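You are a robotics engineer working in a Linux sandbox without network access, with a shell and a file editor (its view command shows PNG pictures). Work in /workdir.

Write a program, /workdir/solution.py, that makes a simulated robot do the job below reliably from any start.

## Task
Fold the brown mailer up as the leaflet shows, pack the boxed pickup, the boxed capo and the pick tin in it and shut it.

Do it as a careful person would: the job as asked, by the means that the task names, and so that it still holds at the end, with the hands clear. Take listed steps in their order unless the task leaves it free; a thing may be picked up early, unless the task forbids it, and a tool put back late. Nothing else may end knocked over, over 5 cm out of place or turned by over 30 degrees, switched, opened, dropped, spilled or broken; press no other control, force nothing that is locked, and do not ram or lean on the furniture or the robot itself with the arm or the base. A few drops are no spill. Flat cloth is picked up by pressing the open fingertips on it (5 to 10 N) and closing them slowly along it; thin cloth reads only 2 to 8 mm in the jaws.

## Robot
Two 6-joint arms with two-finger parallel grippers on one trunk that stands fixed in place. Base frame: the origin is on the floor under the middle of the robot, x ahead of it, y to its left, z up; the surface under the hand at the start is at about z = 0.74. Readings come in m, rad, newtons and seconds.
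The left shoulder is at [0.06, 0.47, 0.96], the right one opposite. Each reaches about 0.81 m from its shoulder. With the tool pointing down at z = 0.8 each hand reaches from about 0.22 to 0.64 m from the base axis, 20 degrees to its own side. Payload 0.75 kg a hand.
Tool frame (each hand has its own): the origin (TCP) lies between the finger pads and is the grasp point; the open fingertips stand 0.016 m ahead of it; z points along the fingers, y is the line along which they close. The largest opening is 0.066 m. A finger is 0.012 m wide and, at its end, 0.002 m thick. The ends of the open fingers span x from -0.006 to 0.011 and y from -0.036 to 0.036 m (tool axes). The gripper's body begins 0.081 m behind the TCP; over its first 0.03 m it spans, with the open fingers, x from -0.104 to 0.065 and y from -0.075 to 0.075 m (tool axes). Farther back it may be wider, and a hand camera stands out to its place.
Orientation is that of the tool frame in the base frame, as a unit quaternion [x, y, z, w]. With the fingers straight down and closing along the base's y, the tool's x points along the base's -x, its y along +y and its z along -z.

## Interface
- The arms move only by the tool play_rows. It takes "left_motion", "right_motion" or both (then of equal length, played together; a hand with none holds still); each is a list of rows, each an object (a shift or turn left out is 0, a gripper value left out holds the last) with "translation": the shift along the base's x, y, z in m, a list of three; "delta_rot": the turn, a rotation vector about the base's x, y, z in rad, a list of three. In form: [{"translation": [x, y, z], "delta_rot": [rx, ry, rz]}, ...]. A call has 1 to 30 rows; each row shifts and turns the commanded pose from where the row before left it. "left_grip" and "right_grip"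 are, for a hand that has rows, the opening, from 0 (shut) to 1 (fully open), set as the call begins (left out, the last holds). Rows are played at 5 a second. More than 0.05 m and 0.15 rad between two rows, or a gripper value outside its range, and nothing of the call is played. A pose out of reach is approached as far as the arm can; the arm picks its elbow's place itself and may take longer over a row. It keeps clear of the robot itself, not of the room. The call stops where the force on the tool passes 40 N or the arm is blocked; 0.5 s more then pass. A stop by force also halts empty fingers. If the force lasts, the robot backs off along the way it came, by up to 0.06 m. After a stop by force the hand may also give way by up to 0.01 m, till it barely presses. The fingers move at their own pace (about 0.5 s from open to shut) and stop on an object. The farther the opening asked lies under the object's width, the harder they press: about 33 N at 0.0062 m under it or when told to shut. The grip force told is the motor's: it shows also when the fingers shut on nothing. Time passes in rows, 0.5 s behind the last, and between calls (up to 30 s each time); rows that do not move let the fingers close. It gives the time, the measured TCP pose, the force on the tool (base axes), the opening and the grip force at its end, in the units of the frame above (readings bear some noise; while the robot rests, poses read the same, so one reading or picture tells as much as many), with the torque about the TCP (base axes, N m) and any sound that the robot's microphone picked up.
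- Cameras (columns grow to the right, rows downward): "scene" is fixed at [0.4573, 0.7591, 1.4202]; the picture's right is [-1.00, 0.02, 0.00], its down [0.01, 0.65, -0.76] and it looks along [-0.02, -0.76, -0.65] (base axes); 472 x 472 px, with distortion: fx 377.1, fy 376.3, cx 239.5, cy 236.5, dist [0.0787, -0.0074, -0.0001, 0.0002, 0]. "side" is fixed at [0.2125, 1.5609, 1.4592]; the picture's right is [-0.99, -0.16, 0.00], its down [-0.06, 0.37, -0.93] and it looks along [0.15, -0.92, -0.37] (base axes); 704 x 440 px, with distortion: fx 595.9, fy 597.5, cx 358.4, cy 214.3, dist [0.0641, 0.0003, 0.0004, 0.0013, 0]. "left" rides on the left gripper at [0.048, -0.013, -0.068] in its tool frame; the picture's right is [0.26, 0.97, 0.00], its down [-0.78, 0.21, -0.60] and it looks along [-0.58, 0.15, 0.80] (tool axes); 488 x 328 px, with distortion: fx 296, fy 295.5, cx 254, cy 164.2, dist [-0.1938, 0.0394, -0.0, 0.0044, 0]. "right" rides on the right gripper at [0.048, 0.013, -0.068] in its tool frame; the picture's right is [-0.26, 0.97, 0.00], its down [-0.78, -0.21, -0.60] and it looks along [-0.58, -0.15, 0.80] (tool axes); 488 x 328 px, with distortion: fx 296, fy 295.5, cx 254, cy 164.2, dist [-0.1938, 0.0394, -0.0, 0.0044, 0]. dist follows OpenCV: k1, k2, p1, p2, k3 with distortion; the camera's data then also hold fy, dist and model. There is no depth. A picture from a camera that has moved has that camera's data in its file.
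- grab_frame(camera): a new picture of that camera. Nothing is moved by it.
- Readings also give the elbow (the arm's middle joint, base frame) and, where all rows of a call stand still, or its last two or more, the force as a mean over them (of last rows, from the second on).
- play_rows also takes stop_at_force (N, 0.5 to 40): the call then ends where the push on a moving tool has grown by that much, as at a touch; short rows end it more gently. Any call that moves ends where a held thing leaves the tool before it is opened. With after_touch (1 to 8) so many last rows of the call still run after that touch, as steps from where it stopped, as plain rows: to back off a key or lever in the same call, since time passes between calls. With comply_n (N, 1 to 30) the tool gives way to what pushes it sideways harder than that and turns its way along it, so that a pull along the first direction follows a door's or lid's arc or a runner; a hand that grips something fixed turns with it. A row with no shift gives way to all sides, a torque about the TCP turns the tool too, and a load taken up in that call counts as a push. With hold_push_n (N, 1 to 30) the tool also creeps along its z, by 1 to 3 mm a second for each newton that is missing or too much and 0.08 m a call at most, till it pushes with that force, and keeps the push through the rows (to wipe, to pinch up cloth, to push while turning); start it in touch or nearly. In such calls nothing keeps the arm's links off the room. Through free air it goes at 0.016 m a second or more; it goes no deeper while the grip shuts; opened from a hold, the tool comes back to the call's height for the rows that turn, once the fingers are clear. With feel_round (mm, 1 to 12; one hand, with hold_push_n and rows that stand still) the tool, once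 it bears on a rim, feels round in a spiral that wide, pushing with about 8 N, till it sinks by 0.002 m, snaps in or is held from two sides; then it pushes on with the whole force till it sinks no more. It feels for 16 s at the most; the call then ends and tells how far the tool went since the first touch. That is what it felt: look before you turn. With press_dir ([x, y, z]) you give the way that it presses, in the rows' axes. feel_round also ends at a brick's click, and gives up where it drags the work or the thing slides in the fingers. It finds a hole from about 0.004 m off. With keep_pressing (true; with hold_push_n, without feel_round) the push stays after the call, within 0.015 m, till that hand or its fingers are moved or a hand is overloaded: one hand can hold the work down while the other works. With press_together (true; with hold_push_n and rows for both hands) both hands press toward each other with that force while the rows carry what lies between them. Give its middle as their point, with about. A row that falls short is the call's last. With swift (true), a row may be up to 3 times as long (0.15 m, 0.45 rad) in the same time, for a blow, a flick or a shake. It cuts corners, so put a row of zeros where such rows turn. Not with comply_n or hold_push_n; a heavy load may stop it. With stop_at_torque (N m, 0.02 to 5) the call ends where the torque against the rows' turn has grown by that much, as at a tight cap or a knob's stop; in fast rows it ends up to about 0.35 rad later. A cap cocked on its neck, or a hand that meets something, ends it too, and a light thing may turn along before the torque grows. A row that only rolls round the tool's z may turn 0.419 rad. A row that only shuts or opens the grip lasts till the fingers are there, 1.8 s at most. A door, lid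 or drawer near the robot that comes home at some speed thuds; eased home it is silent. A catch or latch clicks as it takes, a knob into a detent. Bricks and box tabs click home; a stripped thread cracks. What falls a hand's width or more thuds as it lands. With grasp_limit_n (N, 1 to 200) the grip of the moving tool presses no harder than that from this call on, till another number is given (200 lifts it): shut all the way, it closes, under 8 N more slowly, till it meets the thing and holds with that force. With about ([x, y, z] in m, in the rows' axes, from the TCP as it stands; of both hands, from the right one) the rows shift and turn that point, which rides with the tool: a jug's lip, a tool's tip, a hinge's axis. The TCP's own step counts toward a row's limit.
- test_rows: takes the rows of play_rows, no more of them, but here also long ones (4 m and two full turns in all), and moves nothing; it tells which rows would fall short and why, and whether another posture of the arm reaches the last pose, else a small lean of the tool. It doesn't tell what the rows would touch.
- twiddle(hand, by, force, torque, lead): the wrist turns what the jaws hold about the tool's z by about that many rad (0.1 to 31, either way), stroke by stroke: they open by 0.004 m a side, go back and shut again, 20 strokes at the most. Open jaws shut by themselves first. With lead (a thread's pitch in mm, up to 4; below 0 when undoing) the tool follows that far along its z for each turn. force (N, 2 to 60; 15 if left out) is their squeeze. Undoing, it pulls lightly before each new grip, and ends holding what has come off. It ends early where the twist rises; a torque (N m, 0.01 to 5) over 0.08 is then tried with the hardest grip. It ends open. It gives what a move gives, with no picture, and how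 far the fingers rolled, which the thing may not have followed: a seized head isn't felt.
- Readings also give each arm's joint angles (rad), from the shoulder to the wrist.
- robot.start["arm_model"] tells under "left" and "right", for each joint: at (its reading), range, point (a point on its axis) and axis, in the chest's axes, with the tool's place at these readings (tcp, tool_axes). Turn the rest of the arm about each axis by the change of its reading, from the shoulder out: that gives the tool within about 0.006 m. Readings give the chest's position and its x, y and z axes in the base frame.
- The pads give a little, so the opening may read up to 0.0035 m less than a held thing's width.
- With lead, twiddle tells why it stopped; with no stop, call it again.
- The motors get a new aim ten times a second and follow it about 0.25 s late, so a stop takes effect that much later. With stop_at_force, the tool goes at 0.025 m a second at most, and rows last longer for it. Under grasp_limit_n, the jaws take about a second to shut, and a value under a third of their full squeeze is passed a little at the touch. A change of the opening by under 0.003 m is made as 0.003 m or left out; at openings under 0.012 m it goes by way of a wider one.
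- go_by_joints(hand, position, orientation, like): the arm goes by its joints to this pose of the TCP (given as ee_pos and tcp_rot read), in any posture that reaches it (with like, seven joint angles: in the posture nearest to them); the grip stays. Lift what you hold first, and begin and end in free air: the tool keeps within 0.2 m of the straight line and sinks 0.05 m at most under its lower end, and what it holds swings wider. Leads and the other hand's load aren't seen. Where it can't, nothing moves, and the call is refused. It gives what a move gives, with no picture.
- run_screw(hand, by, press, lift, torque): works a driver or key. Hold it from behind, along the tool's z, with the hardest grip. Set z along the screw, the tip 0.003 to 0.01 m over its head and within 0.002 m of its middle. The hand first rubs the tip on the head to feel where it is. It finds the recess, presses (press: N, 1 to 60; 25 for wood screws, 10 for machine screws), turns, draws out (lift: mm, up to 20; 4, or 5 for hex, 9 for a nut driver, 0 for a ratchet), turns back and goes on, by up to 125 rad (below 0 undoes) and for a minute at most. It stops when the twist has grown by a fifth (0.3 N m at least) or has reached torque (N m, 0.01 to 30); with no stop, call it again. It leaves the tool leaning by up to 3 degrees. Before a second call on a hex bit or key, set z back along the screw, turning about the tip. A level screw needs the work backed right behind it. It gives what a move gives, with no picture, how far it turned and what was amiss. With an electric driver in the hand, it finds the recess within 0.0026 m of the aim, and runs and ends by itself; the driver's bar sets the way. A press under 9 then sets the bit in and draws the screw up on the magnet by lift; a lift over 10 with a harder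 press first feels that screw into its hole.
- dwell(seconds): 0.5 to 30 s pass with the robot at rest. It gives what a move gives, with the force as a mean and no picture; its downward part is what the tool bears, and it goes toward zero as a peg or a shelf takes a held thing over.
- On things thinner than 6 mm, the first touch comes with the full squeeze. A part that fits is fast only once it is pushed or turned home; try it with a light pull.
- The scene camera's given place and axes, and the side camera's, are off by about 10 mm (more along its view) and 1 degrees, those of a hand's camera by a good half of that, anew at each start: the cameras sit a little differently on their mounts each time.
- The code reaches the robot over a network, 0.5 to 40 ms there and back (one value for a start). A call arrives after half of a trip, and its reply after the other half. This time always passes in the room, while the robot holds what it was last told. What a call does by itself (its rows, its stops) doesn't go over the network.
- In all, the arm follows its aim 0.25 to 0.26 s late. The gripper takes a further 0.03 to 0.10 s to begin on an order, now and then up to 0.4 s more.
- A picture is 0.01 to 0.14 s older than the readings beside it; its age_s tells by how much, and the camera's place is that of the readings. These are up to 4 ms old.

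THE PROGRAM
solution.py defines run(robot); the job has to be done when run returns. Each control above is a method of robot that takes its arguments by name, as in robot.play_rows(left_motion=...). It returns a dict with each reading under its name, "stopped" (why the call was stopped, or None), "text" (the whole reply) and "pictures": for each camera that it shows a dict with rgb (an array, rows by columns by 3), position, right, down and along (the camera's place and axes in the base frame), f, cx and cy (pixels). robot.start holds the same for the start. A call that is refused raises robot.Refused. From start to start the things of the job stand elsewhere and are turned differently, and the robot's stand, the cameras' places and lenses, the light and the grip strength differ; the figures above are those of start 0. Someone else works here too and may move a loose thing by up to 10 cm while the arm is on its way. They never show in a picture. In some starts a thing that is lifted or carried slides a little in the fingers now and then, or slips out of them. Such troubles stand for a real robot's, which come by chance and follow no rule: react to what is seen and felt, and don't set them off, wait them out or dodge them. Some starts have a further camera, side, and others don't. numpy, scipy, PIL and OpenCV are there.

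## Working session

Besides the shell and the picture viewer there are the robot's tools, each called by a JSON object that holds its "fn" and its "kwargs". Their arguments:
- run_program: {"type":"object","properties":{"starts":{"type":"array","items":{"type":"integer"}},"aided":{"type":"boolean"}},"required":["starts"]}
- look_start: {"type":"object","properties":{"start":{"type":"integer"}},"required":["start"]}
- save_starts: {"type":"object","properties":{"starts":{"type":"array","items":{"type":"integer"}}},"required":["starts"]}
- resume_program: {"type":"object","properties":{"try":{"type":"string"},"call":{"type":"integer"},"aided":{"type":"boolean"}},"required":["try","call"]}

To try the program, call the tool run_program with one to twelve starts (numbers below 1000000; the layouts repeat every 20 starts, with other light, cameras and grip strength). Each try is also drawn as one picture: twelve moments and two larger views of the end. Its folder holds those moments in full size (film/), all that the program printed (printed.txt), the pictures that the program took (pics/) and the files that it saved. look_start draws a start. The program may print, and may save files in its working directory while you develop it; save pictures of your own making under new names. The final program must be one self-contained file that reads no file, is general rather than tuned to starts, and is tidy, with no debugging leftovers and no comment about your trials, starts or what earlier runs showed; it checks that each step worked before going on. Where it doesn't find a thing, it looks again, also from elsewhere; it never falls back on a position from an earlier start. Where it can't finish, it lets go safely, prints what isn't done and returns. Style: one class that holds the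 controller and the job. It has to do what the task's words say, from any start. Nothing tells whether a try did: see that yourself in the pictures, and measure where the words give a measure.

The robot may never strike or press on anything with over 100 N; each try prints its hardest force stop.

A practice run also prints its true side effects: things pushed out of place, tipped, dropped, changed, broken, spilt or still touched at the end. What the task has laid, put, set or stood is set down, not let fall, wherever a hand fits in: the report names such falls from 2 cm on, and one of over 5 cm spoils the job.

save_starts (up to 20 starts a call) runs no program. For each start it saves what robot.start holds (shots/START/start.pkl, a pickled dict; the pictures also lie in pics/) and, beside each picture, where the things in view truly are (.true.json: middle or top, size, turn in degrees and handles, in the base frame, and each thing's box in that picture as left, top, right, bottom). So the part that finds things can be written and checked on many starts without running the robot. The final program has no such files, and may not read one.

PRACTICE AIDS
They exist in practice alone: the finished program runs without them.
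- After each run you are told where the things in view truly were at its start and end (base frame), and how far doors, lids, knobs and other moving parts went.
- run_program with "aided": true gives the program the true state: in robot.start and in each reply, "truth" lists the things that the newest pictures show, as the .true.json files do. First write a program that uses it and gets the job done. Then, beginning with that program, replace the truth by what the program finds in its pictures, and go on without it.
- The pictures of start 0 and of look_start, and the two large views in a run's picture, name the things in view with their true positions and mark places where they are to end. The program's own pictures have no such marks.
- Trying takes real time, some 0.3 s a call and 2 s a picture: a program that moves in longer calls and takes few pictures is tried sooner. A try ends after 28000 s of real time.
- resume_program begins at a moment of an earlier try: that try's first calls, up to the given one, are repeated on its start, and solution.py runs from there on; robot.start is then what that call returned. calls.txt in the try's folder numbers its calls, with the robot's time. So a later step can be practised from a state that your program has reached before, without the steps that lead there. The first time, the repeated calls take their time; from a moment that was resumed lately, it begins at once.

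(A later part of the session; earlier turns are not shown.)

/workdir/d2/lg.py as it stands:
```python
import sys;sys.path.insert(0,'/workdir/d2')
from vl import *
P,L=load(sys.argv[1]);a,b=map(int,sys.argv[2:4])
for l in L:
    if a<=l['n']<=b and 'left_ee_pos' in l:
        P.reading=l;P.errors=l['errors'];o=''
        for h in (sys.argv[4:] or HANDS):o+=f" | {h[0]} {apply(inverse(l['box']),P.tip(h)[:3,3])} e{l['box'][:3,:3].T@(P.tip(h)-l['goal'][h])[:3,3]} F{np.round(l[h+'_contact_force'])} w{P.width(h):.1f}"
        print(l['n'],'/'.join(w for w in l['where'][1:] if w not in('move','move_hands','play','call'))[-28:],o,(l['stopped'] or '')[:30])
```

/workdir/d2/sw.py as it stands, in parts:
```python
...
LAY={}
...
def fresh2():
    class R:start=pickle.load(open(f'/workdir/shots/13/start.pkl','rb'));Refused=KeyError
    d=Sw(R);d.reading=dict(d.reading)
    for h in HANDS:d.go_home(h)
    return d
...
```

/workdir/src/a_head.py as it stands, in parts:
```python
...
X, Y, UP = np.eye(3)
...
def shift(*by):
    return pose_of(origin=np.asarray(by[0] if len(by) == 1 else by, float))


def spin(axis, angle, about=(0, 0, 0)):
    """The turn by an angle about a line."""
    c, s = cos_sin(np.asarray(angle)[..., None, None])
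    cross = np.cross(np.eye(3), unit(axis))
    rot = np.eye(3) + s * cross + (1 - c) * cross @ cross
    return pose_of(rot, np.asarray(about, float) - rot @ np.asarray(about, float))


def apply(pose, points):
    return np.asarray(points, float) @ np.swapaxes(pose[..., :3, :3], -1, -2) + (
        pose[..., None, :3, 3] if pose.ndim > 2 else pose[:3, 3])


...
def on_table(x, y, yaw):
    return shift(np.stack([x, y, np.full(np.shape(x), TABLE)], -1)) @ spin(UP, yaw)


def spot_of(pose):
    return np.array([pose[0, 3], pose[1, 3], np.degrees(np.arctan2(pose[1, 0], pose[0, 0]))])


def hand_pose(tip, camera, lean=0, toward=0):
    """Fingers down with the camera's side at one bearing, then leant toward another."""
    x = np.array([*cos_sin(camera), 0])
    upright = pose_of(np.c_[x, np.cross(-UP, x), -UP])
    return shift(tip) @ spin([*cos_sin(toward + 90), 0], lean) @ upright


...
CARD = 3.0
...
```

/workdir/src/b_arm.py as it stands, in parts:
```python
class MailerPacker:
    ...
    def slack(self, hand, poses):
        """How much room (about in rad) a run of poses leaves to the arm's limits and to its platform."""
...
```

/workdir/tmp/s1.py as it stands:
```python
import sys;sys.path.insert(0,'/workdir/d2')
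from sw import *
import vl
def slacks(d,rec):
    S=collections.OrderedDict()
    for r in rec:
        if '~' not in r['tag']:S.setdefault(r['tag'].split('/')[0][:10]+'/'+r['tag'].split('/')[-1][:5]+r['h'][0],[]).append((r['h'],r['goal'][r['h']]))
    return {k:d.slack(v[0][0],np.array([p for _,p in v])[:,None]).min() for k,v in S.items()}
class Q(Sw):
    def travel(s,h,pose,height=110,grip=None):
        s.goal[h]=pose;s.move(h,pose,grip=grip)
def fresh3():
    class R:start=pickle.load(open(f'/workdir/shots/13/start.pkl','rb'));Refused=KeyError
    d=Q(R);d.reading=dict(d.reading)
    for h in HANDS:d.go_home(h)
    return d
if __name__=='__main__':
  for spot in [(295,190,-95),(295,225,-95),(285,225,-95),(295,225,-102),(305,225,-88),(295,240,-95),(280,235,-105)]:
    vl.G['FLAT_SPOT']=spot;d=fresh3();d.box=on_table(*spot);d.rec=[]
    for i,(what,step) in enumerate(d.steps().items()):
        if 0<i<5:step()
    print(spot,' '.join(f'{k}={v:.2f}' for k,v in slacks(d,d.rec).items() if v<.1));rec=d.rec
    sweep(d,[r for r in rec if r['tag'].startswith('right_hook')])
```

View /workdir/tmp/b.png

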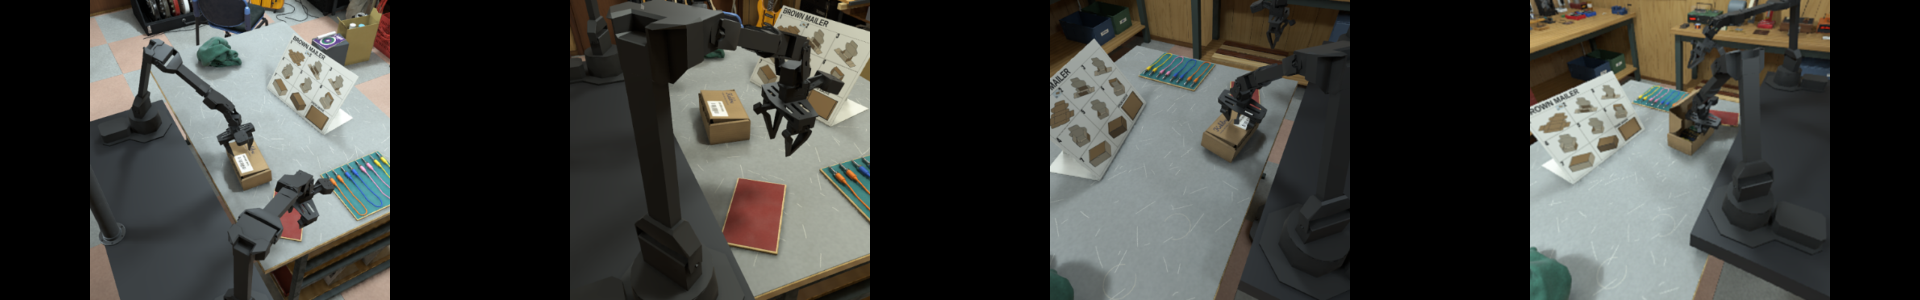

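```bash
cd /workdir; cat d2/dry.py; echo ------; cat tmp/s2.py; echo ------; cat d2/sw.py
```

```text
"""dry run of the job: reach slack, hand-hand and hand-card clearance.  args: [from to] [dx dy dyaw]"""
import sys,pickle,json,glob,numpy as np,traceback,cv2,collections
sys.path.insert(0,'/workdir/d2')
from vl import *
import vl
vl.G['BEYOND_REACH']=-99
def grid6(a,b,c,d,e,f,s=9):
    return np.stack(np.meshgrid(*[np.linspace(p,q,max(2,int(abs(q-p)/s)+1)) for p,q in((a,b),(c,d),(e,f))]),-1).reshape(-1,3)
_C={}
def parts(w):
    w=round(w/2)*2
    if w not in _C:
        P={}
        for g,n in((1,'f+'),(-1,'f-')):
            P[n]=np.vstack([grid6(-3.5-26.5*min(1,d/64),8.5+18.5*min(1,d/64),g*w/2,g*(w/2+2+min(d,64)*.3),16-d,16-d) for d in np.arange(0,91,6)])
        P['rail']=grid6(-25,25,-76,76,-75,-102);P['cam']=grid6(38,62,-34,34,-68,-92);P['house']=grid6(-115,-25,-30,30,-90,-137);P['wrist']=grid6(-30,30,-35,35,-102,-230,14)
        _C[w]=(np.vstack(list(P.values()))-[2.5,0,16],np.array([k for k,v in P.items() for _ in v]))
    return _C[w]
def edges(o):
    o=cv2.convexHull(np.array(o,np.float32))[:,0].astype(float);d=np.roll(o,-1,0)-o;n=unit(np.c_[d[:,1],-d[:,0]]);return n,(n*o).sum(1)
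ED={k:edges(v[3]) for k,v in PANELS.items()}
def clear(folds,pose,w,lim=10,skip=()):
    P,N=parts(w);P=apply(pose,P);out={}
    for n,T in panel_poses(folds).items():
        if n is None or n in skip or (abs(T-np.eye(4)).max()<.02):continue
        Q=apply(inverse(T),P);d=np.hypot(np.maximum(0,(Q[:,:2]@ED[n][0].T-ED[n][1]).max(1)),np.maximum(0,abs(Q[:,2]-1.5)-1.5));i=d.argmin()
        if d[i]<lim:out[N[i]+':'+brief(n)]=round(d[i])
    m=np.char.str_len(N)>2;i=P[m,2].argmin()
    if P[m][i,2]<lim:out[N[m][i]+':table']=round(P[m][i,2])
    return out
def apart(a,wa,b,wb):
    (P,N),(Q,M)=parts(wa),parts(wb);d,i=cKDTree(apply(a,P)).query(apply(b,Q));j=d.argmin();return round(d[j]),str(N[i[j]]),str(M[j])
SKIP=('move','move_hands','play','order','<dictcomp>','<module>','succeeds')
class Dry(MailerPacker):
    rec=[];w={'left':66,'right':66};n=0;line=[];now={};off=np.zeros(3);watch=None
    def call(s,control,**k):s.n+=1;return {'stopped':None}
    adrift=set()
    def go_home(s,h):s.goal[h]=s.sent[h]=hand_pose((330,-300*SIDE[h],950),180);s.push[h]=np.zeros(3)
    def tip(s,h):return s.goal[h]
    def width(s,h):return s.w[h]
    def touch_down(s,h,pose,within=0):s.move(h,pose);return pose
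    def move_hands(s,ways,**k):
        if k.get('grip') is not None:
            for h in ways:s.w[h]=54 if (k.get('squeeze') or 200)<5 and k['grip']>10 else 42 if k.get('squeeze')==14 else max(k['grip'],1)
        super().move_hands(ways,**k)
    def order(s,h,pose,push):
        s.goal[h],s.push[h]=pose,push;st=[f.name for f in traceback.extract_stack() if f.filename=='<string>' and f.name not in SKIP]
        s.rec.append(dict(tag='/'.join(st[:3])+('~' if 'travel' in st else ''),h=h,goal=dict(s.goal),w=dict(s.w),box=s.box,folds=dict(s.folds)));return pose
    def turn(s,hand,panel,fold,angle,step=7):
        for a in np.linspace(s.folds[fold],angle,int(abs(angle-s.folds[fold])/step)+2)[1:]:
            grip=inverse(s.on_panel(panel,np.eye(4)))@s.goal[hand];s.folds[fold]=a;s.move(hand,s.on_panel(panel,grip))
    def carry(s,h,spot):super().carry(h,np.array(spot)+s.off)
    def lies_at(s,spot,within=0):return (abs(spot_of(s.box)-spot-s.off)<1).all()
    def latch(s,h,p):s.move(h,p,shift(-8*UP)@p,grip=9);s.pinching.add(h)
    def peek(s,*a):pass
    def noted_good(s,*a):pass
    def look(s,h):s.park(h);s.unsure.clear()
    def expect(s,h,*a):s.look(h)
    def survey(s):s.box=on_table(*FLAT_SPOT+s.off)
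    def pack(s,name):
        if not s.lies_at(PACK_SPOT):s.bring_by_wall(PACK_SPOT);s.let_go('right',30,70)
        s.park('left');s.w['right']=GOODS[name][0][1];s.place(name,GOODS[name][0])
def fresh(n=13):
    class R:start=pickle.load(open(f'/workdir/shots/{n}/start.pkl','rb'));Refused=KeyError
    d=Dry(R);d.reading=dict(d.reading)
    for h in HANDS:d.go_home(h)
    return d
def report(d,rec,every=2,full=True):
    S=collections.OrderedDict()
    for r in rec:S.setdefault((r['tag'],r['h']),[]).append(r)
    for (tag,h),R in S.items():
        sl=d.slack(h,np.array([r['goal'][h] for r in R])[:,None]).min();ap=(99,);cl={}
        for r in (R[::every]+R[-1:])*full:
            a,b=r['goal']['left'],r['goal']['right']
            if np.linalg.norm((a-b)[:3,3])<380:ap=min(ap,apart(a,r['w']['left'],b,r['w']['right']))
            if not tag.endswith(('carry','drag','slide','bring')):
              for k,v in clear(r['folds'],inverse(r['box'])@r['goal'][h],r['w'][h]).items():
                if k[0]!='f' or '~' in tag:cl[k]=min(v,cl.get(k,99))
        if sl<(.03 if full else 0) or ap[0]<25 or cl:print(tag,h[0],f'slack {sl:.2f}' if sl<.03 else '',ap if ap[0]<25 else '',' '.join(f'{k}={v}' for k,v in cl.items()))
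if __name__=='__main__':
    d=fresh();A=[int(a) for a in sys.argv[1:]];d.off=np.array(A[2:] or [0,0,0])
    for i,(what,step) in enumerate(d.steps().items()):
        if A and i>A[1]:break
        d.rec=[];step()
        if not A or i>=A[0]:report(d,d.rec,full=not A[2:])
    print('calls',d.n)
------
import sys;sys.path.insert(0,'/workdir/tmp')
from s1 import *
def rel(i0,i1):
    """hand poses relative to the box (no carries, no travel), card points"""
    d=fresh3();out={h:[] for h in HANDS};cards=[];low=[]
    for i,(what,step) in enumerate(d.steps().items()):
        if i>i1:break
        d.rec=[];c0=apply(inverse(d.box),d.card_points());step();cards+=[c0]*(i>=i0)
        if i>=i0:
            last=spot_of(d.rec[-1]['box'])
            for r in d.rec:
                if abs(spot_of(r['box'])-last).max()<.5 and 'park' not in r['tag'] and r['goal'][r['h']][2,3]<925:
                    p=inverse(r['box'])@r['goal'][r['h']];out[r['h']].append(p);low.append(apply(p,parts(r['w'][r['h']])[0]))
            cards.append(apply(inverse(d.box),d.card_points()))
    return d,{h:keys(np.array(v),30) for h,v in out.items() if v},thin(np.vstack(cards)),thin(np.vstack(low))
def thin(P,k=9):
    P=P[P[:,2]<260];_,i=np.unique((P/k).round(),axis=0,return_index=True);return P[i]
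def keys(P,n=8):
    f=np.c_[P[:,:3,3],P[:,:3,:3].reshape(-1,9)*200];i=[0];D=np.linalg.norm(f-f[0],axis=1)
    while len(i)<n and D.max()>6:i.append(D.argmax());D=np.minimum(D,np.linalg.norm(f-f[i[-1]],axis=1))
    return P[sorted(i)]
def scan(i0,i1,c,span=(40,50,15),top=8):
    d,H,card,low=rel(i0,i1);S=np.array(c)+grid(-np.array(span),span,np.array([10,10,3]))
    def sl(S):return np.min([d.slack(h,(on_table(*S.T)[:,None]@P[None])[:,:,None]).min(1) for h,P in H.items()],0)
    s0=sl(S);S=S[s0>0.0];res=[]
    s1=np.min([sl(S+o) for o in((7,7,2.5),(-7,7,2.5),(7,7,-2.5),(-7,-7,-2.5),(-7,-7,2.5),(7,-7,0))],0)
    for s,k in zip(S,s1):
        if k<-.06:continue
        P=apply(on_table(*s),np.vstack([card,low]));P=P[(P[:,2]<TABLE+36)&(P[:,1]<60)|(P[:,0]>480)]
        D=[(max(x.values()),n,max(x,key=x.get)) for n in LAY for x in[depth(P,n)]] if len(P) else [(-99,0,'')]
        Q=apply(on_table(*s),card);Q=Q[(Q[:,2]>768)&(Q[:,2]<836)];D.append((180-Q[:,0].min() if len(Q) else -99,0,'plat'))
        D.sort(reverse=True);res.append((min(k,.03)*500-max(D[0][0],-10)+k,s,k,D[:3]))
    print('steps',i0,i1,'now',c,'%.2f'%np.min([sl(np.array([c])+o) for o in((7,7,2.5),(-7,7,2.5),(7,7,-2.5),(-7,-7,-2.5),(-7,-7,2.5),(7,-7,0))]))
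    for r in sorted(res,key=lambda r:-r[0])[:top]:print('  ',r[1],'%.2f'%r[2],' '.join(f'{n}:{k}{v:.0f}' for v,n,k in r[3]))
if __name__=='__main__':
    scan(1,2,(295,190,-95),top=5);scan(3,4,(295,220,-95),top=5)
------
"""how far the card and the hands reach into the board and goods of each layout"""
import sys;sys.path.insert(0,'/workdir/d2')
from dry import *
LAY={}
for s in range(20):
    T={}
    for f in glob.glob(f'/workdir/shots/{s}/pics/*.true.json'):
        d=json.load(open(f));d=d['things'] if isinstance(d,dict) and 'things' in d else d
        for t in d:T[t['name']]=t
    a,b=(np.array(T[n]['centre'][:2])*1000 for n in('boxed pickup','boxed capo'));yaw=T['boxed capo']['yaw']
    c=a+(b-a)*75/154
    LAY[s]={'B':(on_table(*c,yaw),(65,110),9),'P':(on_table(*a,yaw),(50,22.5),31),'C':(on_table(*b,yaw),(42.5,18),27),'T':(on_table(*(a+b)/2,yaw),(30,21),25)}
LEAF=np.array([(.75,.37,.72,-.06),(.65,.34,.69,-.1),(.35,.65,.655,.22),(.70,.56,.66,.11),(.75,.53,.79,.1),(.65,.65,.66,.17),(.64,.46,.66,.08),(.64,.35,.58,-.06),(.76,.4,.79,-.06),(.61,.4,.66,-.03),(.69,.53,.75,.04),(.69,.4,.60,-.02),(.68,.45,.58,-.08),(.655,.33,.72,-.1),(.67,.41,.655,-.03),(.565,.65,.69,-.02),(.70,.49,.71,.07),(.70,.28,.67,-.15),(.68,.62,.72,.2),(.57,.52,.655,.08)])*1000
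def depth(P,s,margin=3):
    out={}
    for k,(pose,half,top) in LAY[s].items():
        Q=apply(inverse(pose),P[P[:,2]<TABLE+top+margin])
        if len(Q):out[k]=(np.array(half)-abs(Q[:,:2])).min(1).max()
    a,e=LEAF[s,:2],LEAF[s,2:];t=unit(e-a);n=np.array([t[1],-t[0]]);Q=P[:,:2]-a
    out['L']=-np.maximum(Q@n+(P[:,2]-TABLE)*.6,np.maximum(-Q@t,Q@t-np.linalg.norm(e-a))).min()
    return out
class Sw(Dry):
    def slide(s,spot,pose_for):
        start=spot_of(s.box);count=int(max(abs(spot-start)/(12,12,3)))+1
        for part in np.arange(1,count+1)/count:
            s.box=on_table(*(start+part*(spot-start)+np.sin(np.pi*part)*Y*abs(spot-start)[2]/4*bool(s.folds['back'])));s.move_hands({h:[p(s.box)] for h,p in pose_for.items()})
def sweep(d,rec,lim=-6):
    S=collections.OrderedDict()
    for r in rec:
        d.box,d.folds=r['box'],r['folds']
        S.setdefault(r['tag'].rstrip('~')+' '+r['h'][0],[]).append(apply(r['goal'][r['h']],parts(r['w'][r['h']])[0]))
        if 'slide' in r['tag'] or 'carry' in r['tag'] or 'bring' in r['tag'] or r is rec[0]:S.setdefault(r['tag'].split('/')[0]+' card',[]).append(d.card_points())
    for tag,P in S.items():
        P=np.vstack(P);P=P[(P[:,2]<TABLE+36)&(P[:,1]<40)|(P[:,0]>480)]
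        if not len(P):continue
        o=[f"{s}:"+''.join(f'{k}{v:.0f}' for k,v in D.items() if v>lim) for s in LAY for D in[depth(P,s)] if D and max(D.values())>lim]
        if o:print(tag,f'ymin {P[:,1].min():.0f}',' '.join(o))
def fresh2():
    class R:start=pickle.load(open(f'/workdir/shots/13/start.pkl','rb'));Refused=KeyError
    d=Sw(R);d.reading=dict(d.reading)
    for h in HANDS:d.go_home(h)
    return d
if __name__=='__main__':
    d=fresh2();A=[int(a) for a in sys.argv[1:]]
    for i,(what,step) in enumerate(d.steps().items()):
        if A and i>A[1]:break
        d.rec=[];step();b,f=d.box,dict(d.folds)
        if d.rec and (not A or i>=A[0]):sweep(d,d.rec)
        d.box,d.folds=b,f
```

```bash
cd /workdir; cat > tmp/p1.py <<'E'
import sys;sys.path.insert(0,'/workdir/d2')
from sw import *
d=fresh2()
print('board max y',[(s,apply(LAY[s]['B'][0],[(a*65,b*110,0) for a in(-1,1) for b in(-1,1)]).round()[:,:2][apply(LAY[s]['B'][0],[(a*65,b*110,0) for a in(-1,1) for b in(-1,1)])[:,1].argmax()].tolist()) for s in LAY if apply(LAY[s]['B'][0],[(a*65,b*110,0) for a in(-1,1) for b in(-1,1)])[:,1].max()>-110])
for sl in (19,27):
  print('slant',sl)
  for yaw in (-12,-40,-55,-70,-80,-92):
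    o=[]
    for x in (330,360,390):
        best=None
        for y in range(160,-20,-5):
            box=on_table(x,y,yaw)
            P=np.array([shift(h*UP)@box@shift(gx,2,CARD+7)@spin(Y,-gx/7)@hand_pose((0,0,0),90,sl,-90) for gx in(3,53.5,-50.5) for h in(0,85)])
            if d.slack('right',P[:,None]).min()>0.01:best=y;break
        o.append(f'x{x}:y{best}')
    print(yaw,o)
for s in LAY:print(s,[spot_of(LAY[s][k][0]).round().astype(int).tolist() for k in 'PCT'][0],end='; ')
E
python tmp/p1.py; sed -n '/CHECK 10/,$p' runs/069_start302/out.txt | cut -c1-150 | head -30; python d2/lg.py 069_start302 826 838 right | cut -c1-140
```

```text
board max y [(2, [588.0, -12.0]), (3, [416.0, -11.0]), (4, [385.0, -1.0]), (5, [363.0, -61.0]), (7, [432.0, -37.0]), (8, [317.0, -94.0]), (10, [436.0, -29.0]), (11, [361.0, -46.0]), (15, [425.0, -77.0]), (16, [467.0, -39.0]), (18, [231.0, -46.0]), (19, [301.0, -102.0])]
slant 19
-12 ['x330:y125', 'x360:y110', 'x390:y90']
-40 ['x330:yNone', 'x360:y110', 'x390:y100']
-55 ['x330:yNone', 'x360:y95', 'x390:y85']
-70 ['x330:yNone', 'x360:y80', 'x390:y65']
-80 ['x330:yNone', 'x360:y65', 'x390:y50']
-92 ['x330:yNone', 'x360:y50', 'x390:y35']
slant 27
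-12 ['x330:y155', 'x360:y135', 'x390:y115']
-40 ['x330:yNone', 'x360:y140', 'x390:y125']
-55 ['x330:yNone', 'x360:yNone', 'x390:y105']
-70 ['x330:yNone', 'x360:yNone', 'x390:y85']
-80 ['x330:yNone', 'x360:yNone', 'x390:y65']
-92 ['x330:yNone', 'x360:yNone', 'x390:y45']
0 [353, -239, -81]; 1 [267, -246, -84]; 2 [605, -84, 132]; 3 [254, -122, -75]; 4 [428, -61, 154]; 5 [345, -133, -132]; 6 [313, -288, -73]; 7 [328, -203, -51]; 8 [457, -231, 65]; 9 [256, -338, -35]; 10 [435, -225, 19]; 11 [342, -241, -25]; 12 [307, -162, -164]; 13 [357, -290, -87]; 14 [414, -248, 113]; 15 [297, -226, -60]; 16 [449, -235, 14]; 17 [454, -250, 92]; 18 [402, -142, 80]; 19 [311, -176, -110]; CHECK 10 796 t=1260 [ 432.  111. -106.] RFE=90 RI=97 RT=83 RO=90 B=89 RBE=90 LBE=90 F=89 LO=90 LT=80 LI=99 LFE=90
801 pinch: box[ 1. -1.  1.] RI=97 RT=83 B=89 F=89 w8.5 e[ 0.  0. -0.]
809 look l1 148:0.95 e[ 0.9 -0.2 -0.4] d1.4 LT=90(80)~5 RT=90(83)~5
817 no fit boxed pickup in box [ 276.1 -102.5  145. ] 0.76 0
821 good boxed pickup 2 off 2.7 z 749 (100, 45, 22) e [ 5.3  3.1 -1. ]
826 good boxed pickup 2 off 1.2 z 749 (100, 45, 22) e [ 0.5  4.5 -2.1]
838 picked: box[-1.  0.  0.]  w0.0 e[ 2. -2.  1.]
Trouble in packing the boxed pickup: the boxed pickup is not in the hand.
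TROUBLE 838 the boxed pickup is not in the hand ['pack', 'pick', 'check_held']
841 trouble: box[-1.  0.  0.]  w65.5 e[ 3. -0.  1.] w0.0 e[ 2. -2.  1.]
854 look l1 176:0.97 e[-1.8  1.5  0.2] d1.4 LT=90(80)~5 RT=90(84)~5
860 no fit boxed pickup in box [293.7 -81.  141. ] 0.76 0
864 good boxed pickup 4 off 2.2 z 749 (100, 45, 22) e [-1.2  2.9 -0.2]
WRONG 864 boxed pickup None
Trouble in packing the boxed pickup: the right hand cannot reach [626. -61. 803.].
TROUBLE 865 the right hand cannot reach [626. -61. 803.] ['pack', 'pick', 'travel', 'move']
868 trouble: box[ 2. -1. -0.]  w65.5 e[-2. -1.  1.] w65.5 e[ 0.  1. -0.]
881 look l1 154:1.00 e[ 0.9  0.  -0.1] d1.4 LT=90(80)~5 RT=90(84)~5
887 good boxed pickup 1 off 5.8 z 749 (100, 45, 22) e [-2.4 -3.   1.6]
WRONG 887 boxed pickup None
Trouble in packing the boxed pickup: the right hand cannot reach [626. -61. 803.].
TROUBLE 889 the right hand cannot reach [626. -61. 803.] ['pack', 'pick', 'travel', 'move']
892 trouble: box[-1. -0.  0.]  w65.5 e[-2.  0. -2.] w65.5 e[-0.  0. -2.]
902 end: box[-1. -0.  0.] 
827 pack/pick/travel  | r [263.2 -97.1 109.3] e[-12.1  -1.   -0.7] F[-13. -12.  -0.] w65.5 
828 pack/pick/travel  | r [275.6 -96.1 108. ] e[ 0.3  0.  -2. ] F[-18. -17.  -0.] w65.5 
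829 pack/pick/travel  | r [275.1 -97.   61.3] e[-0.3 -0.9 -1.5] F[-3. -1.  4.] w65.5 
830 pack/pick/snap/wait  | r [274.9 -97.4  60.2] e[-0.4 -1.2 -2.6] F[-4. -3.  4.] w65.5 
832 pack/pick  | r [276.3 -95.7  24.7] e[0.9 0.5 1.9] F[-3. -1.  4.] w56.6 
833 pack/pick/touch_down  | r [276.  -95.7  22. ] e[0.7 0.4 1.3] F[-18. -17.   5.] w56.6 
834 pack/pick/touch_down  | r [276.  -95.6  22.1] e[0.7 0.6 2.6] F[-15. -13.   6.] w56.6 
835 pack/pick  | r [276.4 -96.2  26.9] e[ 1.  -0.1  4.8] F[22. 21. -7.] w56.6 
836 pack/pick  | r [277.9 -96.3  35.3] e[ 2.6 -0.2 13.3] F[-10.  -9.  -2.] w0.0 
837 pack/pick  | r [276.9 -98.   48.5] e[ 1.5 -1.8  0.7] F[10.  8. -5.] w0.0 
```

```bash
cd /workdir; sed -n '/CHECK 7/,/TROUBLE/p' runs/069_start307/out.txt | cut -c1-130; echo; sed -n '/CHECK 7/,/CHECK 8/p' runs/069_start303/out.txt | cut -c1-130 | tail -22
```

```text
CHECK 7 536 t=867 [321. 181. -76.] B=47 RBE=94 RT=91 LBE=88 RI=5 F=84 RFE=85 LT=91 LI=5 LFE=-12
543 look r1 160:0.97 e[ 1.2 -0.3 -0.3] d1.2 
550 look r1 149:1.00 e[ 1.   2.  -0.2] d1.3 F=-0(0)~1 B=42(41)~2
555 pinch: box[ 1. -2.  0.] B=41 LBE=92 w2.0 e[-1. -1. -1.]
558 back up: box[1. 0. 2.] B=90 LBE=90 w2.1 e[-2. -5. -3.]
562 look r1 292:0.97 e[-1.1  1.1  0.8] d1.4 B=90(91)~1
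568 pinch: box[ 1.  3. -1.] B=87 w2.0 e[3. 0. 1.]
570 raised: box[-1.  3. -1.] tilt1 RO=68 RT=44 LBE=92 RI=-2 w2.1 e[ 6.  0. -2.]
579 look r1 200:0.96 e[-0.3 -0.1  0.2] d1.2 B=84(86)~1 RO=36(37)~1 RT=70(68)~1
582 back up: box[-1.  1. -0.] B=92 RO=37 RT=68 RI=2 w2.1 e[-3. -1. -4.]
587 straddle: box[-1.  1. -0.] RT=99 RI=6 w66.0 e[1. 0. 1.]
589 upright: box[1. 5. 2.] tilt3 RO=69 RW=-2 RT=85 LO=3 w66.0 e[17.  5.  1.]
596 rolled: box[-1.  6.  3.] RO=90 RT=96 RI=65 RFE=92 LO=1 w21.6 e[0. 3. 6.]
598 shut: box[-1.  6.  3.]  w21.1 e[-4.  2.  7.]
600 rock: box[-1.  6.  3.] RBE=90 RFE=90 w19.6 e[-2.  2.  7.]
603 light: box[-1.  6.  3.]  w20.7 e[-2.  3.  7.]
605 shut: box[-1.  6.  3.]  w20.3 e[-2.  3.  7.]
607 rock: box[-1.  6.  3.]  w19.2 e[-2.  2.  8.]
610 light: box[-1.  6.  3.]  w20.4 e[-2.  2.  8.]
612 shut: box[-1.  6.  3.]  w20.0 e[-2.  2.  8.]
614 rock: box[-1.  6.  3.]  w19.0 e[-2.  3.  9.]
617 light: box[-1.  6.  3.]  w20.3 e[-2.  2.  8.]
619 shut: box[-1.  6.  3.]  w19.8 e[-2.  2.  8.]
621 rock: box[-1.  6.  3.]  w18.9 e[-1.  3.  9.]
624 light: box[0. 7. 4.]  w20.2 e[-2.  4.  8.]
626 shut: box[0. 7. 4.]  w19.8 e[-2.  4.  8.]
628 rock: box[0. 7. 4.]  w18.7 e[-1.  4. 10.]
631 light: box[0. 7. 4.]  w20.2 e[-1.  5.  8.]
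633 shut: box[0. 7. 4.]  w19.6 e[-1.  5.  8.]
635 rock: box[0. 7. 4.]  w18.6 e[-1.  5. 10.]
638 light: box[0. 7. 4.]  w20.0 e[-1.  5.  9.]
640 shut: box[0. 7. 4.]  w19.6 e[-1.  5.  9.]
642 rock: box[0. 7. 4.]  w18.5 e[-1.  4. 10.]
645 light: box[0. 7. 4.]  w19.8 e[-1.  4.  9.]
647 shut: box[0. 7. 4.]  w19.4 e[-1.  4.  9.]
649 rock: box[0. 7. 4.]  w18.5 e[-0.  5. 10.]
652 light: box[1. 7. 4.]  w19.8 e[-1.  6.  9.]
654 shut: box[1. 7. 4.]  w19.2 e[-1.  6.  9.]
656 rock: box[0. 7. 4.]  w18.3 e[-0.  4. 10.]
659 light: box[0. 7. 4.]  w19.6 e[-1.  5.  9.]
661 shut: box[0. 7. 4.]  w19.1 e[-1.  5.  9.]
663 rock: box[0. 7. 4.]  w18.1 e[-0.  5. 10.]
666 light: box[1. 7. 4.]  w19.5 e[-1.  6.  9.]
Trouble in rolling the right side wall: the inner wall did not come home.
TROUBLE 666 the inner wall did not come home ['right_side', 'roll', 'latch']

584 look r1 158:0.85 e[-1.7  2.4  0.2] d1.3 B=85(86)~1 LT=98(90)~5 RT=99(88)~1
591 pinch: box[ 3. -0.  1.]  w1.7 e[ 4. -2. -1.]
593 raised: box[ 2.  0. -0.] RI=2 RFE=86 RT=36 RO=72 w1.7 e[ 5. -2. -3.]
601 look r1 223:0.95 e[ 0.9  3.1 -0. ] d1.3 B=87(89)~1 LT=98(90)~5 RO=38(39)~1 RT=68(61)~1
604 back up: box[ 2. -3.  0.] RI=8 RT=61 RO=39 B=92 w1.7 e[-6. -2. -3.]
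608 straddle: box[ 2. -3.  0.] RI=12 RT=94 w65.8 e[ 2. -2. -2.]
610 upright: box[ 2. -0.  1.] tilt2 RT=81 RO=70 RW=-2 w66.1 e[17. -0. -4.]
617 rolled: box[2. 2. 2.] RI=62 RFE=91 RT=98 RO=90 w21.5 e[1. 2. 7.]
619 shut: box[1. 2. 2.] RI=65 w19.7 e[-2.  1.  8.]
621 rock: box[1. 2. 2.]  w19.1 e[-2.  0.  9.]
624 light: box[1. 2. 2.]  w20.3 e[-2.  1.  8.]
626 shut: box[1. 2. 2.]  w19.7 e[-2.  1.  8.]
628 rock: box[1. 2. 2.] RI=93 RT=77 w14.2 e[1. 1. 9.]
631 light: box[1. 2. 2.]  w15.1 e[1. 2. 8.]
633 shut: box[1. 2. 2.] RI=98 RT=74 w13.3 e[1. 2. 8.]
636 light: box[2. 2. 2.]  w13.9 e[1. 2. 8.]
638 shut: box[2. 2. 2.] RI=110 RT=70 w8.4 e[3. 3. 8.]
641 f4.0: box[2. 2. 2.]  w9.3 e[4. 1. 4.]
643 f5.5: box[1. 2. 2.]  w9.9 e[ 4. -3. -1.]
645 f7.0: box[1. 2. 2.]  w9.3 e[ 4. -5. -5.]
648 latched: box[2. 2. 2.] tilt1  w8.4 e[ 3. -3. -4.]
CHECK 8 651 t=1045 [403. 156. -51.] RI=110 RFE=90 RT=70 RO=90 RBE=90 F=86 B=90 LBE=91 LFE=-13 LI=9 LT=90
```

```bash
cd /workdir; sed -n '/CHECK 3/,/CHECK 4/p' runs/069_start316/out.txt | cut -c1-200; echo; for s in 302 303 304 305 307 309 310 311 313 316 318 319; do echo -n "$s: "; sed -n '/CHECK 2/,/CHECK 4/p' runs/069_start$s/out.txt | grep -E "caught|up:|top:|free:" | sed 's/box\[[^]]*\]//; s/ w[0-9].*//; s/^[0-9]* //' | tr -s ' ' | tr '\n' '|'; echo; done
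```

```text
CHECK 3 405 t=625 [294. 220. -93.] RBE=92 LT=92 LBE=90 LI=6
417 look r1 172:0.95 e[-0.4  0.6  0.4] d1.4 
    6:0/53/3 13:4/52/2 20:8/53/3 28:13/53/3 33:-0/21/0
450 caught: box[1. 0. 1.]  w66.0 e[-0.  1.  2.]
    6:0/52/4 13:6/49/3 20:9/49/3 28:15/49/2 36:23/46/2 43:23/20/2
491 caught: box[-1.  1.  1.] RT=9 RI=18 w66.0 e[0. 1. 1.]
496 up: box[-1.  1.  1.] RO=11 RT=26 RI=43 w36.2 e[ 3.  3. -0.]
498 top: box[-1.  1.  1.] RO=-0 RT=29 RI=143 w36.0 e[0. 4. 2.]
501 free: box[-1.  1.  1.] RT=14 RI=85 w36.0 e[-0.  3.  2.]
505 LOST right 1 [1.4 0.4 0.6]
509 look r1 168:0.70 e[-4.8 -6.1  1.7] d1.7 RT=100(14)~2
CHECK 4 512 t=766 [290. 216. -91.] RT=14 RI=85 RBE=92 LT=92 LBE=90 LI=6

302: caught: LBE=90 LT=8 LI=4|up: LO=9 LT=50 LI=16|top: LO=-0 LT=154|free: LT=90 LI=7|caught: RI=6 RT=4|up: RI=30 RT=28 RO=11|top: RI=27 RT=146 RO=-0|free: RI=14 RT=86|
303: caught: LBE=92 LI=4 LT=7|up: LO=11 LI=21 LT=44|top: LO=-0 LI=18 LT=154|free: LI=9 LT=91|caught: RI=8 RT=8|up: RI=26 RT=38 RO=11|top: RI=22 RT=149 RO=-0|free: RI=12 RT=88|
304: caught: LT=9 LI=5|up: LO=9 LT=48 LI=20|top: LO=-0 LT=152 LI=18|free: LT=90 LI=9|caught: RI=8 RT=10|up: RI=26 RO=8 RT=43|top: RI=24 RO=-0 RT=148|free: RI=12 RT=87|
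305: caught: LT=8 LI=7|up: LO=12 LT=38 LI=25|top: LO=-0 LT=148 LI=21|free: LT=87 LI=11|caught: RI=8 RT=10|up: RI=24 RO=11 RT=40|top: RI=21 RO=-0 RT=149|free: RI=11 RT=88|
307: caught: LBE=90 LT=11 LI=3|up: LO=11 LT=47 LI=16|top: LO=-0 LT=156 LI=14|free: LT=92 LI=6|caught: RT=8 RI=2|up: RO=11 RT=46 RI=16|top: RO=-0 RT=157 RI=13|free: RT=92 RI=5|
309: caught: LBE=91|caught: LI=4 LT=6|up: LO=13 LI=21 LT=41|top: LO=-0 LI=18 LT=153|free: LI=9 LT=90|caught: RT=11 RI=10|up: RO=13 RT=35 RI=28|top: RO=-0 RT=149 RI=24|free: RT=88 RI=13|
310: caught: LT=8 LI=4|up: LO=14 LT=42 LI=18|top: LO=-0 LT=156 LI=15|free: LT=92 LI=7|caught: RT=6 RI=9|up: RO=14 RT=32 RI=31|top: RO=-0 RT=146 RI=27|free: RT=86 RI=15|
311: caught: LT=7 LI=4|up: LO=12 LT=43 LI=21|top: LO=-0 LT=152 LI=18|free: LT=90 LI=9|caught: RI=6 RT=7|up: RO=9 RI=26 RT=43|top: RO=-0 RI=22 RT=148|free: RI=12 RT=87|
313: caught: LT=7 LI=3|up: LO=10 LT=46 LI=18|top: LO=-0 LT=156 LI=15|free: LT=92 LI=7|caught: RI=5 RT=8|up: RI=22 RO=10 RT=42|top: RI=19 RO=-0 RT=152|free: RI=10 RT=90|
316: caught: |caught: LT=8 LI=2|up: LO=11 LT=47 LI=15|top: LO=-0 LT=156|free: LT=92 LI=6|caught: |caught: RT=9 RI=18|up: RO=11 RT=26 RI=43|top: RO=-0 RT=29 RI=143|free: RT=14 RI=85|
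318: caught: LT=10 LI=6|up: LO=10 LT=46 LI=22|top: LO=-0 LT=152 LI=19|free: LT=90 LI=10|caught: RT=7 RI=10|up: RO=10 RT=31 RI=36|top: RO=-0 RT=138 RI=34|free: RT=82 RI=18|
319: caught: LBE=90 LT=10 LI=3|up: LO=9 LT=50 LI=16|top: LO=-0 LT=156 LI=14|free: LT=92 LI=6|caught: RT=7 RI=6|up: RO=9 RT=37 RI=27|top: RO=-0 RT=147 RI=23|free: RT=87 RI=12|
```

```bash
cd /workdir; for s in 302 303 304 305 309 310 311 313 316 318 319; do echo -n "$s: "; sed -n '/CHECK 7/,/CHECK 11/p' runs/069_start$s/out.txt | grep -E "SOUND|latched|CHECK|rolled|^[0-9]* f[0-9]|shut:" | sed -E 's/box\[[^]]*\]//; s/ e\[.*//; s/^SOUND ([0-9]*).*(click|thud|crack).*/<\2 \1>/; s/^CHECK ([0-9]*) ([0-9]*) t=[0-9]* \[[^]]*\]/C\1/; s/ (RBE|LBE|RFE|LFE|F|B|RO|LO|RW|LW|L)=[-0-9]*//g; s/^[0-9]* //; s/shut: *w[0-9.]*/s/; s/: */:/' | tr -s ' ' | tr '\n' '|' | sed 's/^C7[^|]*|//'; echo; done
```

```text
302: rolled:RI=64 RT=98 w21.8|s|s|s|s|s|s|s|shut:RI=92 w15.5|s|f4.0:w9.6|f5.5:w9.6|f7.0:w9.6|latched:tilt1 w8.5|C8 RI=109 RT=71 LT=90 LI=7|C9 RI=107 RT=73 LT=90 LI=7|rolled:tilt2 LT=92 LI=71 w21.8|shut:tilt2 w20.0|shut:tilt2 LT=77 LI=92 w16.3|shut:tilt2 LI=110 w8.5|<click 775>|f4.0:tilt2 LT=80 LI=100 w9.6|f5.5:tilt2 w9.6|f7.0:tilt2 w9.6|latched:tilt1 w8.5|<click 786>|C10 RI=97 RT=83 LT=80 LI=99|
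303: rolled:RI=62 RT=98 w21.5|shut:RI=65 w19.7|s|shut:RI=98 RT=74 w13.3|shut:RI=110 RT=70 w8.4|f4.0:w9.3|f5.5:w9.9|f7.0:w9.3|latched:tilt1 w8.4|C8 RI=110 RT=70 LI=9 LT=90|C9 RI=109 RT=71 LI=8 LT=90|rolled:LI=71 LT=92 w21.2|shut:LI=78 LT=88 w18.6|shut:LI=109 LT=71 w8.4|f4.0:w8.4|f5.5:w8.4|f7.0:w8.4|f8.5:w8.4|f10.0:w8.4|f11.5:w8.4|f13.0:LI=102 LT=78 w8.4|f14.5:w8.4|<click 750>|f16.0:w8.4|f17.5:w8.4|latched:w8.4|<click 759>|C10 RI=97 RT=82 LI=98 LT=81|C11 RI=96 RT=83 LI=98 LT=81|
304: rolled:RI=62 RT=99 w22.0|s|s|s|s|s|s|s|shut:RI=110 RT=69 w9.2|f4.0:w9.7|f5.5:w9.5|latched:tilt1 w8.5|C8 RI=109 RT=71 LT=89 LI=9|C9 RI=107 RT=73 LT=89 LI=9|rolled:LT=97 LI=64 w22.0|s|shut:LT=91 LI=73 w19.8|shut:LI=93 w15.3|<click 754>|s|f4.0:w9.2|f5.5:w9.4|f7.0:w9.2|f8.5:w9.4|latched:w8.5|<click 772>|C10 RI=97 RT=82 LT=81 LI=98|C11 RI=96 RT=83 LT=81 LI=98|
305: rolled:RI=59 RT=99 w21.8|shut:RI=64 w19.1|s|shut:RI=90 w14.7|s|f4.0:w9.5|f5.5:w9.7|f7.0:w9.7|f8.5:w9.7|latched:tilt2 w8.6|C8 RI=109 RT=71 LT=87 LI=11|C9 RI=108 RT=72 LT=87 LI=11|rolled:tilt2 LT=92 LI=69 w22.4|shut:tilt1 LI=73 w19.4|shut:tilt1 LT=70 LI=110 w8.4|<click 718>|f4.0:tilt1 LT=80 LI=100 w9.0|f5.5:tilt1 w9.2|f7.0:tilt1 w9.2|latched:tilt1 w8.4|<click 729>|C10 RI=97 RT=82 LT=80 LI=99|C11 RI=96 RT=83 LT=80 LI=99|
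309: rolled:RT=93 RI=68 w22.2|shut:RI=70 w19.5|shut:RI=82 w17.5|shut:RT=70 RI=111 w8.8|f4.0:w9.5|f5.5:w9.5|latched:tilt3 w9.0|C8 RT=71 RI=109 LI=9 LT=89|C9 RT=74 RI=106 LI=9 LT=89|rolled:tilt1 LI=68 LT=94 w22.2|shut:tilt1 LI=70 w19.8|shut:tilt1 LI=93 LT=76 w15.8|<click 754>|shut:tilt1 w8.5|f4.0:tilt1 w9.2|f5.5:tilt1 w9.2|f7.0:tilt1 w9.2|latched:w8.5|<click 770>|C10 RT=81 RI=99 LI=98 LT=81|C11 RT=82 RI=98 LI=98 LT=81|
310: rolled:RT=98 RI=63 w21.7|shut:RI=65 w20.3|s|shut:RT=75 RI=96 w14.2|s|f4.0:w9.9|f5.5:w9.7|latched:tilt1 w8.6|C8 RT=70 RI=110 LT=91 LI=7|C9 RT=72 RI=108 LT=91 LI=7|rolled:LT=92 LI=71 w21.7|shut:LT=88 LI=77 w19.2|shut:LT=70 LI=110 w8.3|<click 801>|f4.0:LT=80 LI=100 w9.2|f5.5:w9.4|f7.0:w9.2|f8.5:w9.4|latched:w8.3|<click 814>|C10 RT=83 RI=97 LT=80 LI=99|C11 RT=83 RI=96 LT=80 LI=99|
311: rolled:RI=58 RT=99 w22.6|shut:RI=64 w18.7|s|shut:RI=82 w15.9|shut:RI=110 w8.4|f4.0:w9.6|f5.5:w9.7|latched:tilt2 w8.5|C8 RI=109 RT=71 LT=89 LI=9|C9 RI=109 RT=72 LT=89 LI=9|rolled:LT=91 LI=71 w21.7|shut:LT=89 LI=76 w18.3|shut:LT=73 LI=100 w13.4|shut:LT=69 LI=110 w9.0|f4.0:w9.9|f5.5:w9.9|f7.0:w9.8|f8.5:w10.0|f10.0:w9.9|f11.5:w9.8|f13.0:LT=79 LI=102 w9.5|<click 693>|latched:tilt2 RI=105 RT=76 w8.4|<click 698>|C10 RI=97 RT=82 LT=80 LI=99|C11 RI=97 RT=83 LT=80 LI=99|
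313: rolled:RI=69 RT=93 w20.9|shut:RI=75 RT=90 w18.3|shut:RI=94 w14.3|s|f4.0:w9.2|f5.5:w9.5|f7.0:w9.7|latched:tilt1 w8.4|C8 RI=109 LT=91 LI=7 RT=71|C9 RI=107 LT=91 LI=7 RT=73|rolled:tilt1 LT=95 LI=68 w22.0|shut:tilt1 LT=92 LI=72 w19.8|shut:tilt1 LT=73 LI=99 w14.1|<click 707>|shut:tilt1 w8.6|f4.0:tilt1 w9.2|f5.5:tilt1 w9.2|f7.0:tilt1 w9.2|f8.5:tilt1 w9.2|f10.0:tilt1 w9.5|latched:w8.4|<click 727>|C10 RI=96 LT=81 LI=99 RT=83|C11 RI=96 LT=81 LI=99 RT=83|
316: rolled:RT=34 RI=129 w20.4|shut:RT=57 RI=122 w8.0|f4.0:RT=60 RI=120 w9.0|f5.5:w9.0|f7.0:w9.0|f8.5:w9.2|latched:tilt2 w8.2|C8 RT=61 RI=119 LT=91 LI=6|C9 RT=61 RI=118 LT=91 LI=6|rolled:tilt3 LT=90 LI=74 w21.8|shut:tilt3 LT=85 LI=82 w18.6|shut:tilt3 LI=111 w8.4|<click 803>|f4.0:tilt3 LT=80 LI=101 w9.2|f5.5:tilt3 w9.4|f7.0:tilt3 w9.6|latched:tilt2 w8.4|C10 RT=34 RI=80 LT=80 LI=100|C11 RT=10 RI=73 LT=80 LI=99|
318: rolled:RT=98 RI=63 w21.1|shut:RI=66 w19.2|s|shut:RI=97 w13.3|shut:RT=71 RI=103 w11.7|shut:RI=110 w8.5|f4.0:w9.4|f5.5:w9.5|f7.0:w9.7|latched:tilt1 w8.5|C8 LT=90 RT=70 LI=10 RI=110|C9 LT=90 RT=71 LI=10 RI=109|rolled:LT=92 LI=71 w21.4|shut:LT=89 LI=76 w18.7|shut:LT=72 LI=101 w13.1|shut:LT=71 LI=109 w8.3|f4.0:w8.3|f5.5:w8.3|f7.0:w8.3|f8.5:w8.3|f10.0:w8.5|f11.5:LT=76 LI=105 w8.5|f13.0:LT=79 LI=101 w8.5|<click 739>|f14.5:w8.7|f16.0:w8.5|f17.5:w8.7|latched:w8.5|<click 750>|C10 LT=82 RT=82 LI=98 RI=98|C11 LT=82 RT=82 LI=98 RI=97|
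319: rolled:RT=90 RI=70 w20.7|shut:RT=88 RI=78 w16.7|s|shut:RT=72 RI=101 w12.1|shut:RT=70 RI=110 w8.8|f4.0:w8.8|f5.5:w8.8|f7.0:w8.8|f8.5:w8.8|f10.0:w8.8|f11.5:w8.8|f13.0:w8.8|f14.5:RT=75 RI=105 w8.8|<click 632>|f16.0:RT=83 RI=97 w10.1|latched:tilt3 w9.0|C8 RT=84 RI=96 LT=91 LI=6|C9 RT=87 RI=94 LT=91 LI=6|rolled:LT=100 LI=60 w22.0|shut:LI=63 w20.2|shut:LT=80 LI=88 w16.1|shut:LT=77 LI=103 w8.4|<click 762>|f4.0:LT=80 LI=100 w9.2|f5.5:w9.2|f7.0:w9.2|latched:w8.4|C10 RT=88 RI=93 LT=80 LI=99|C11 RT=88 RI=93 LT=80 LI=99|
```

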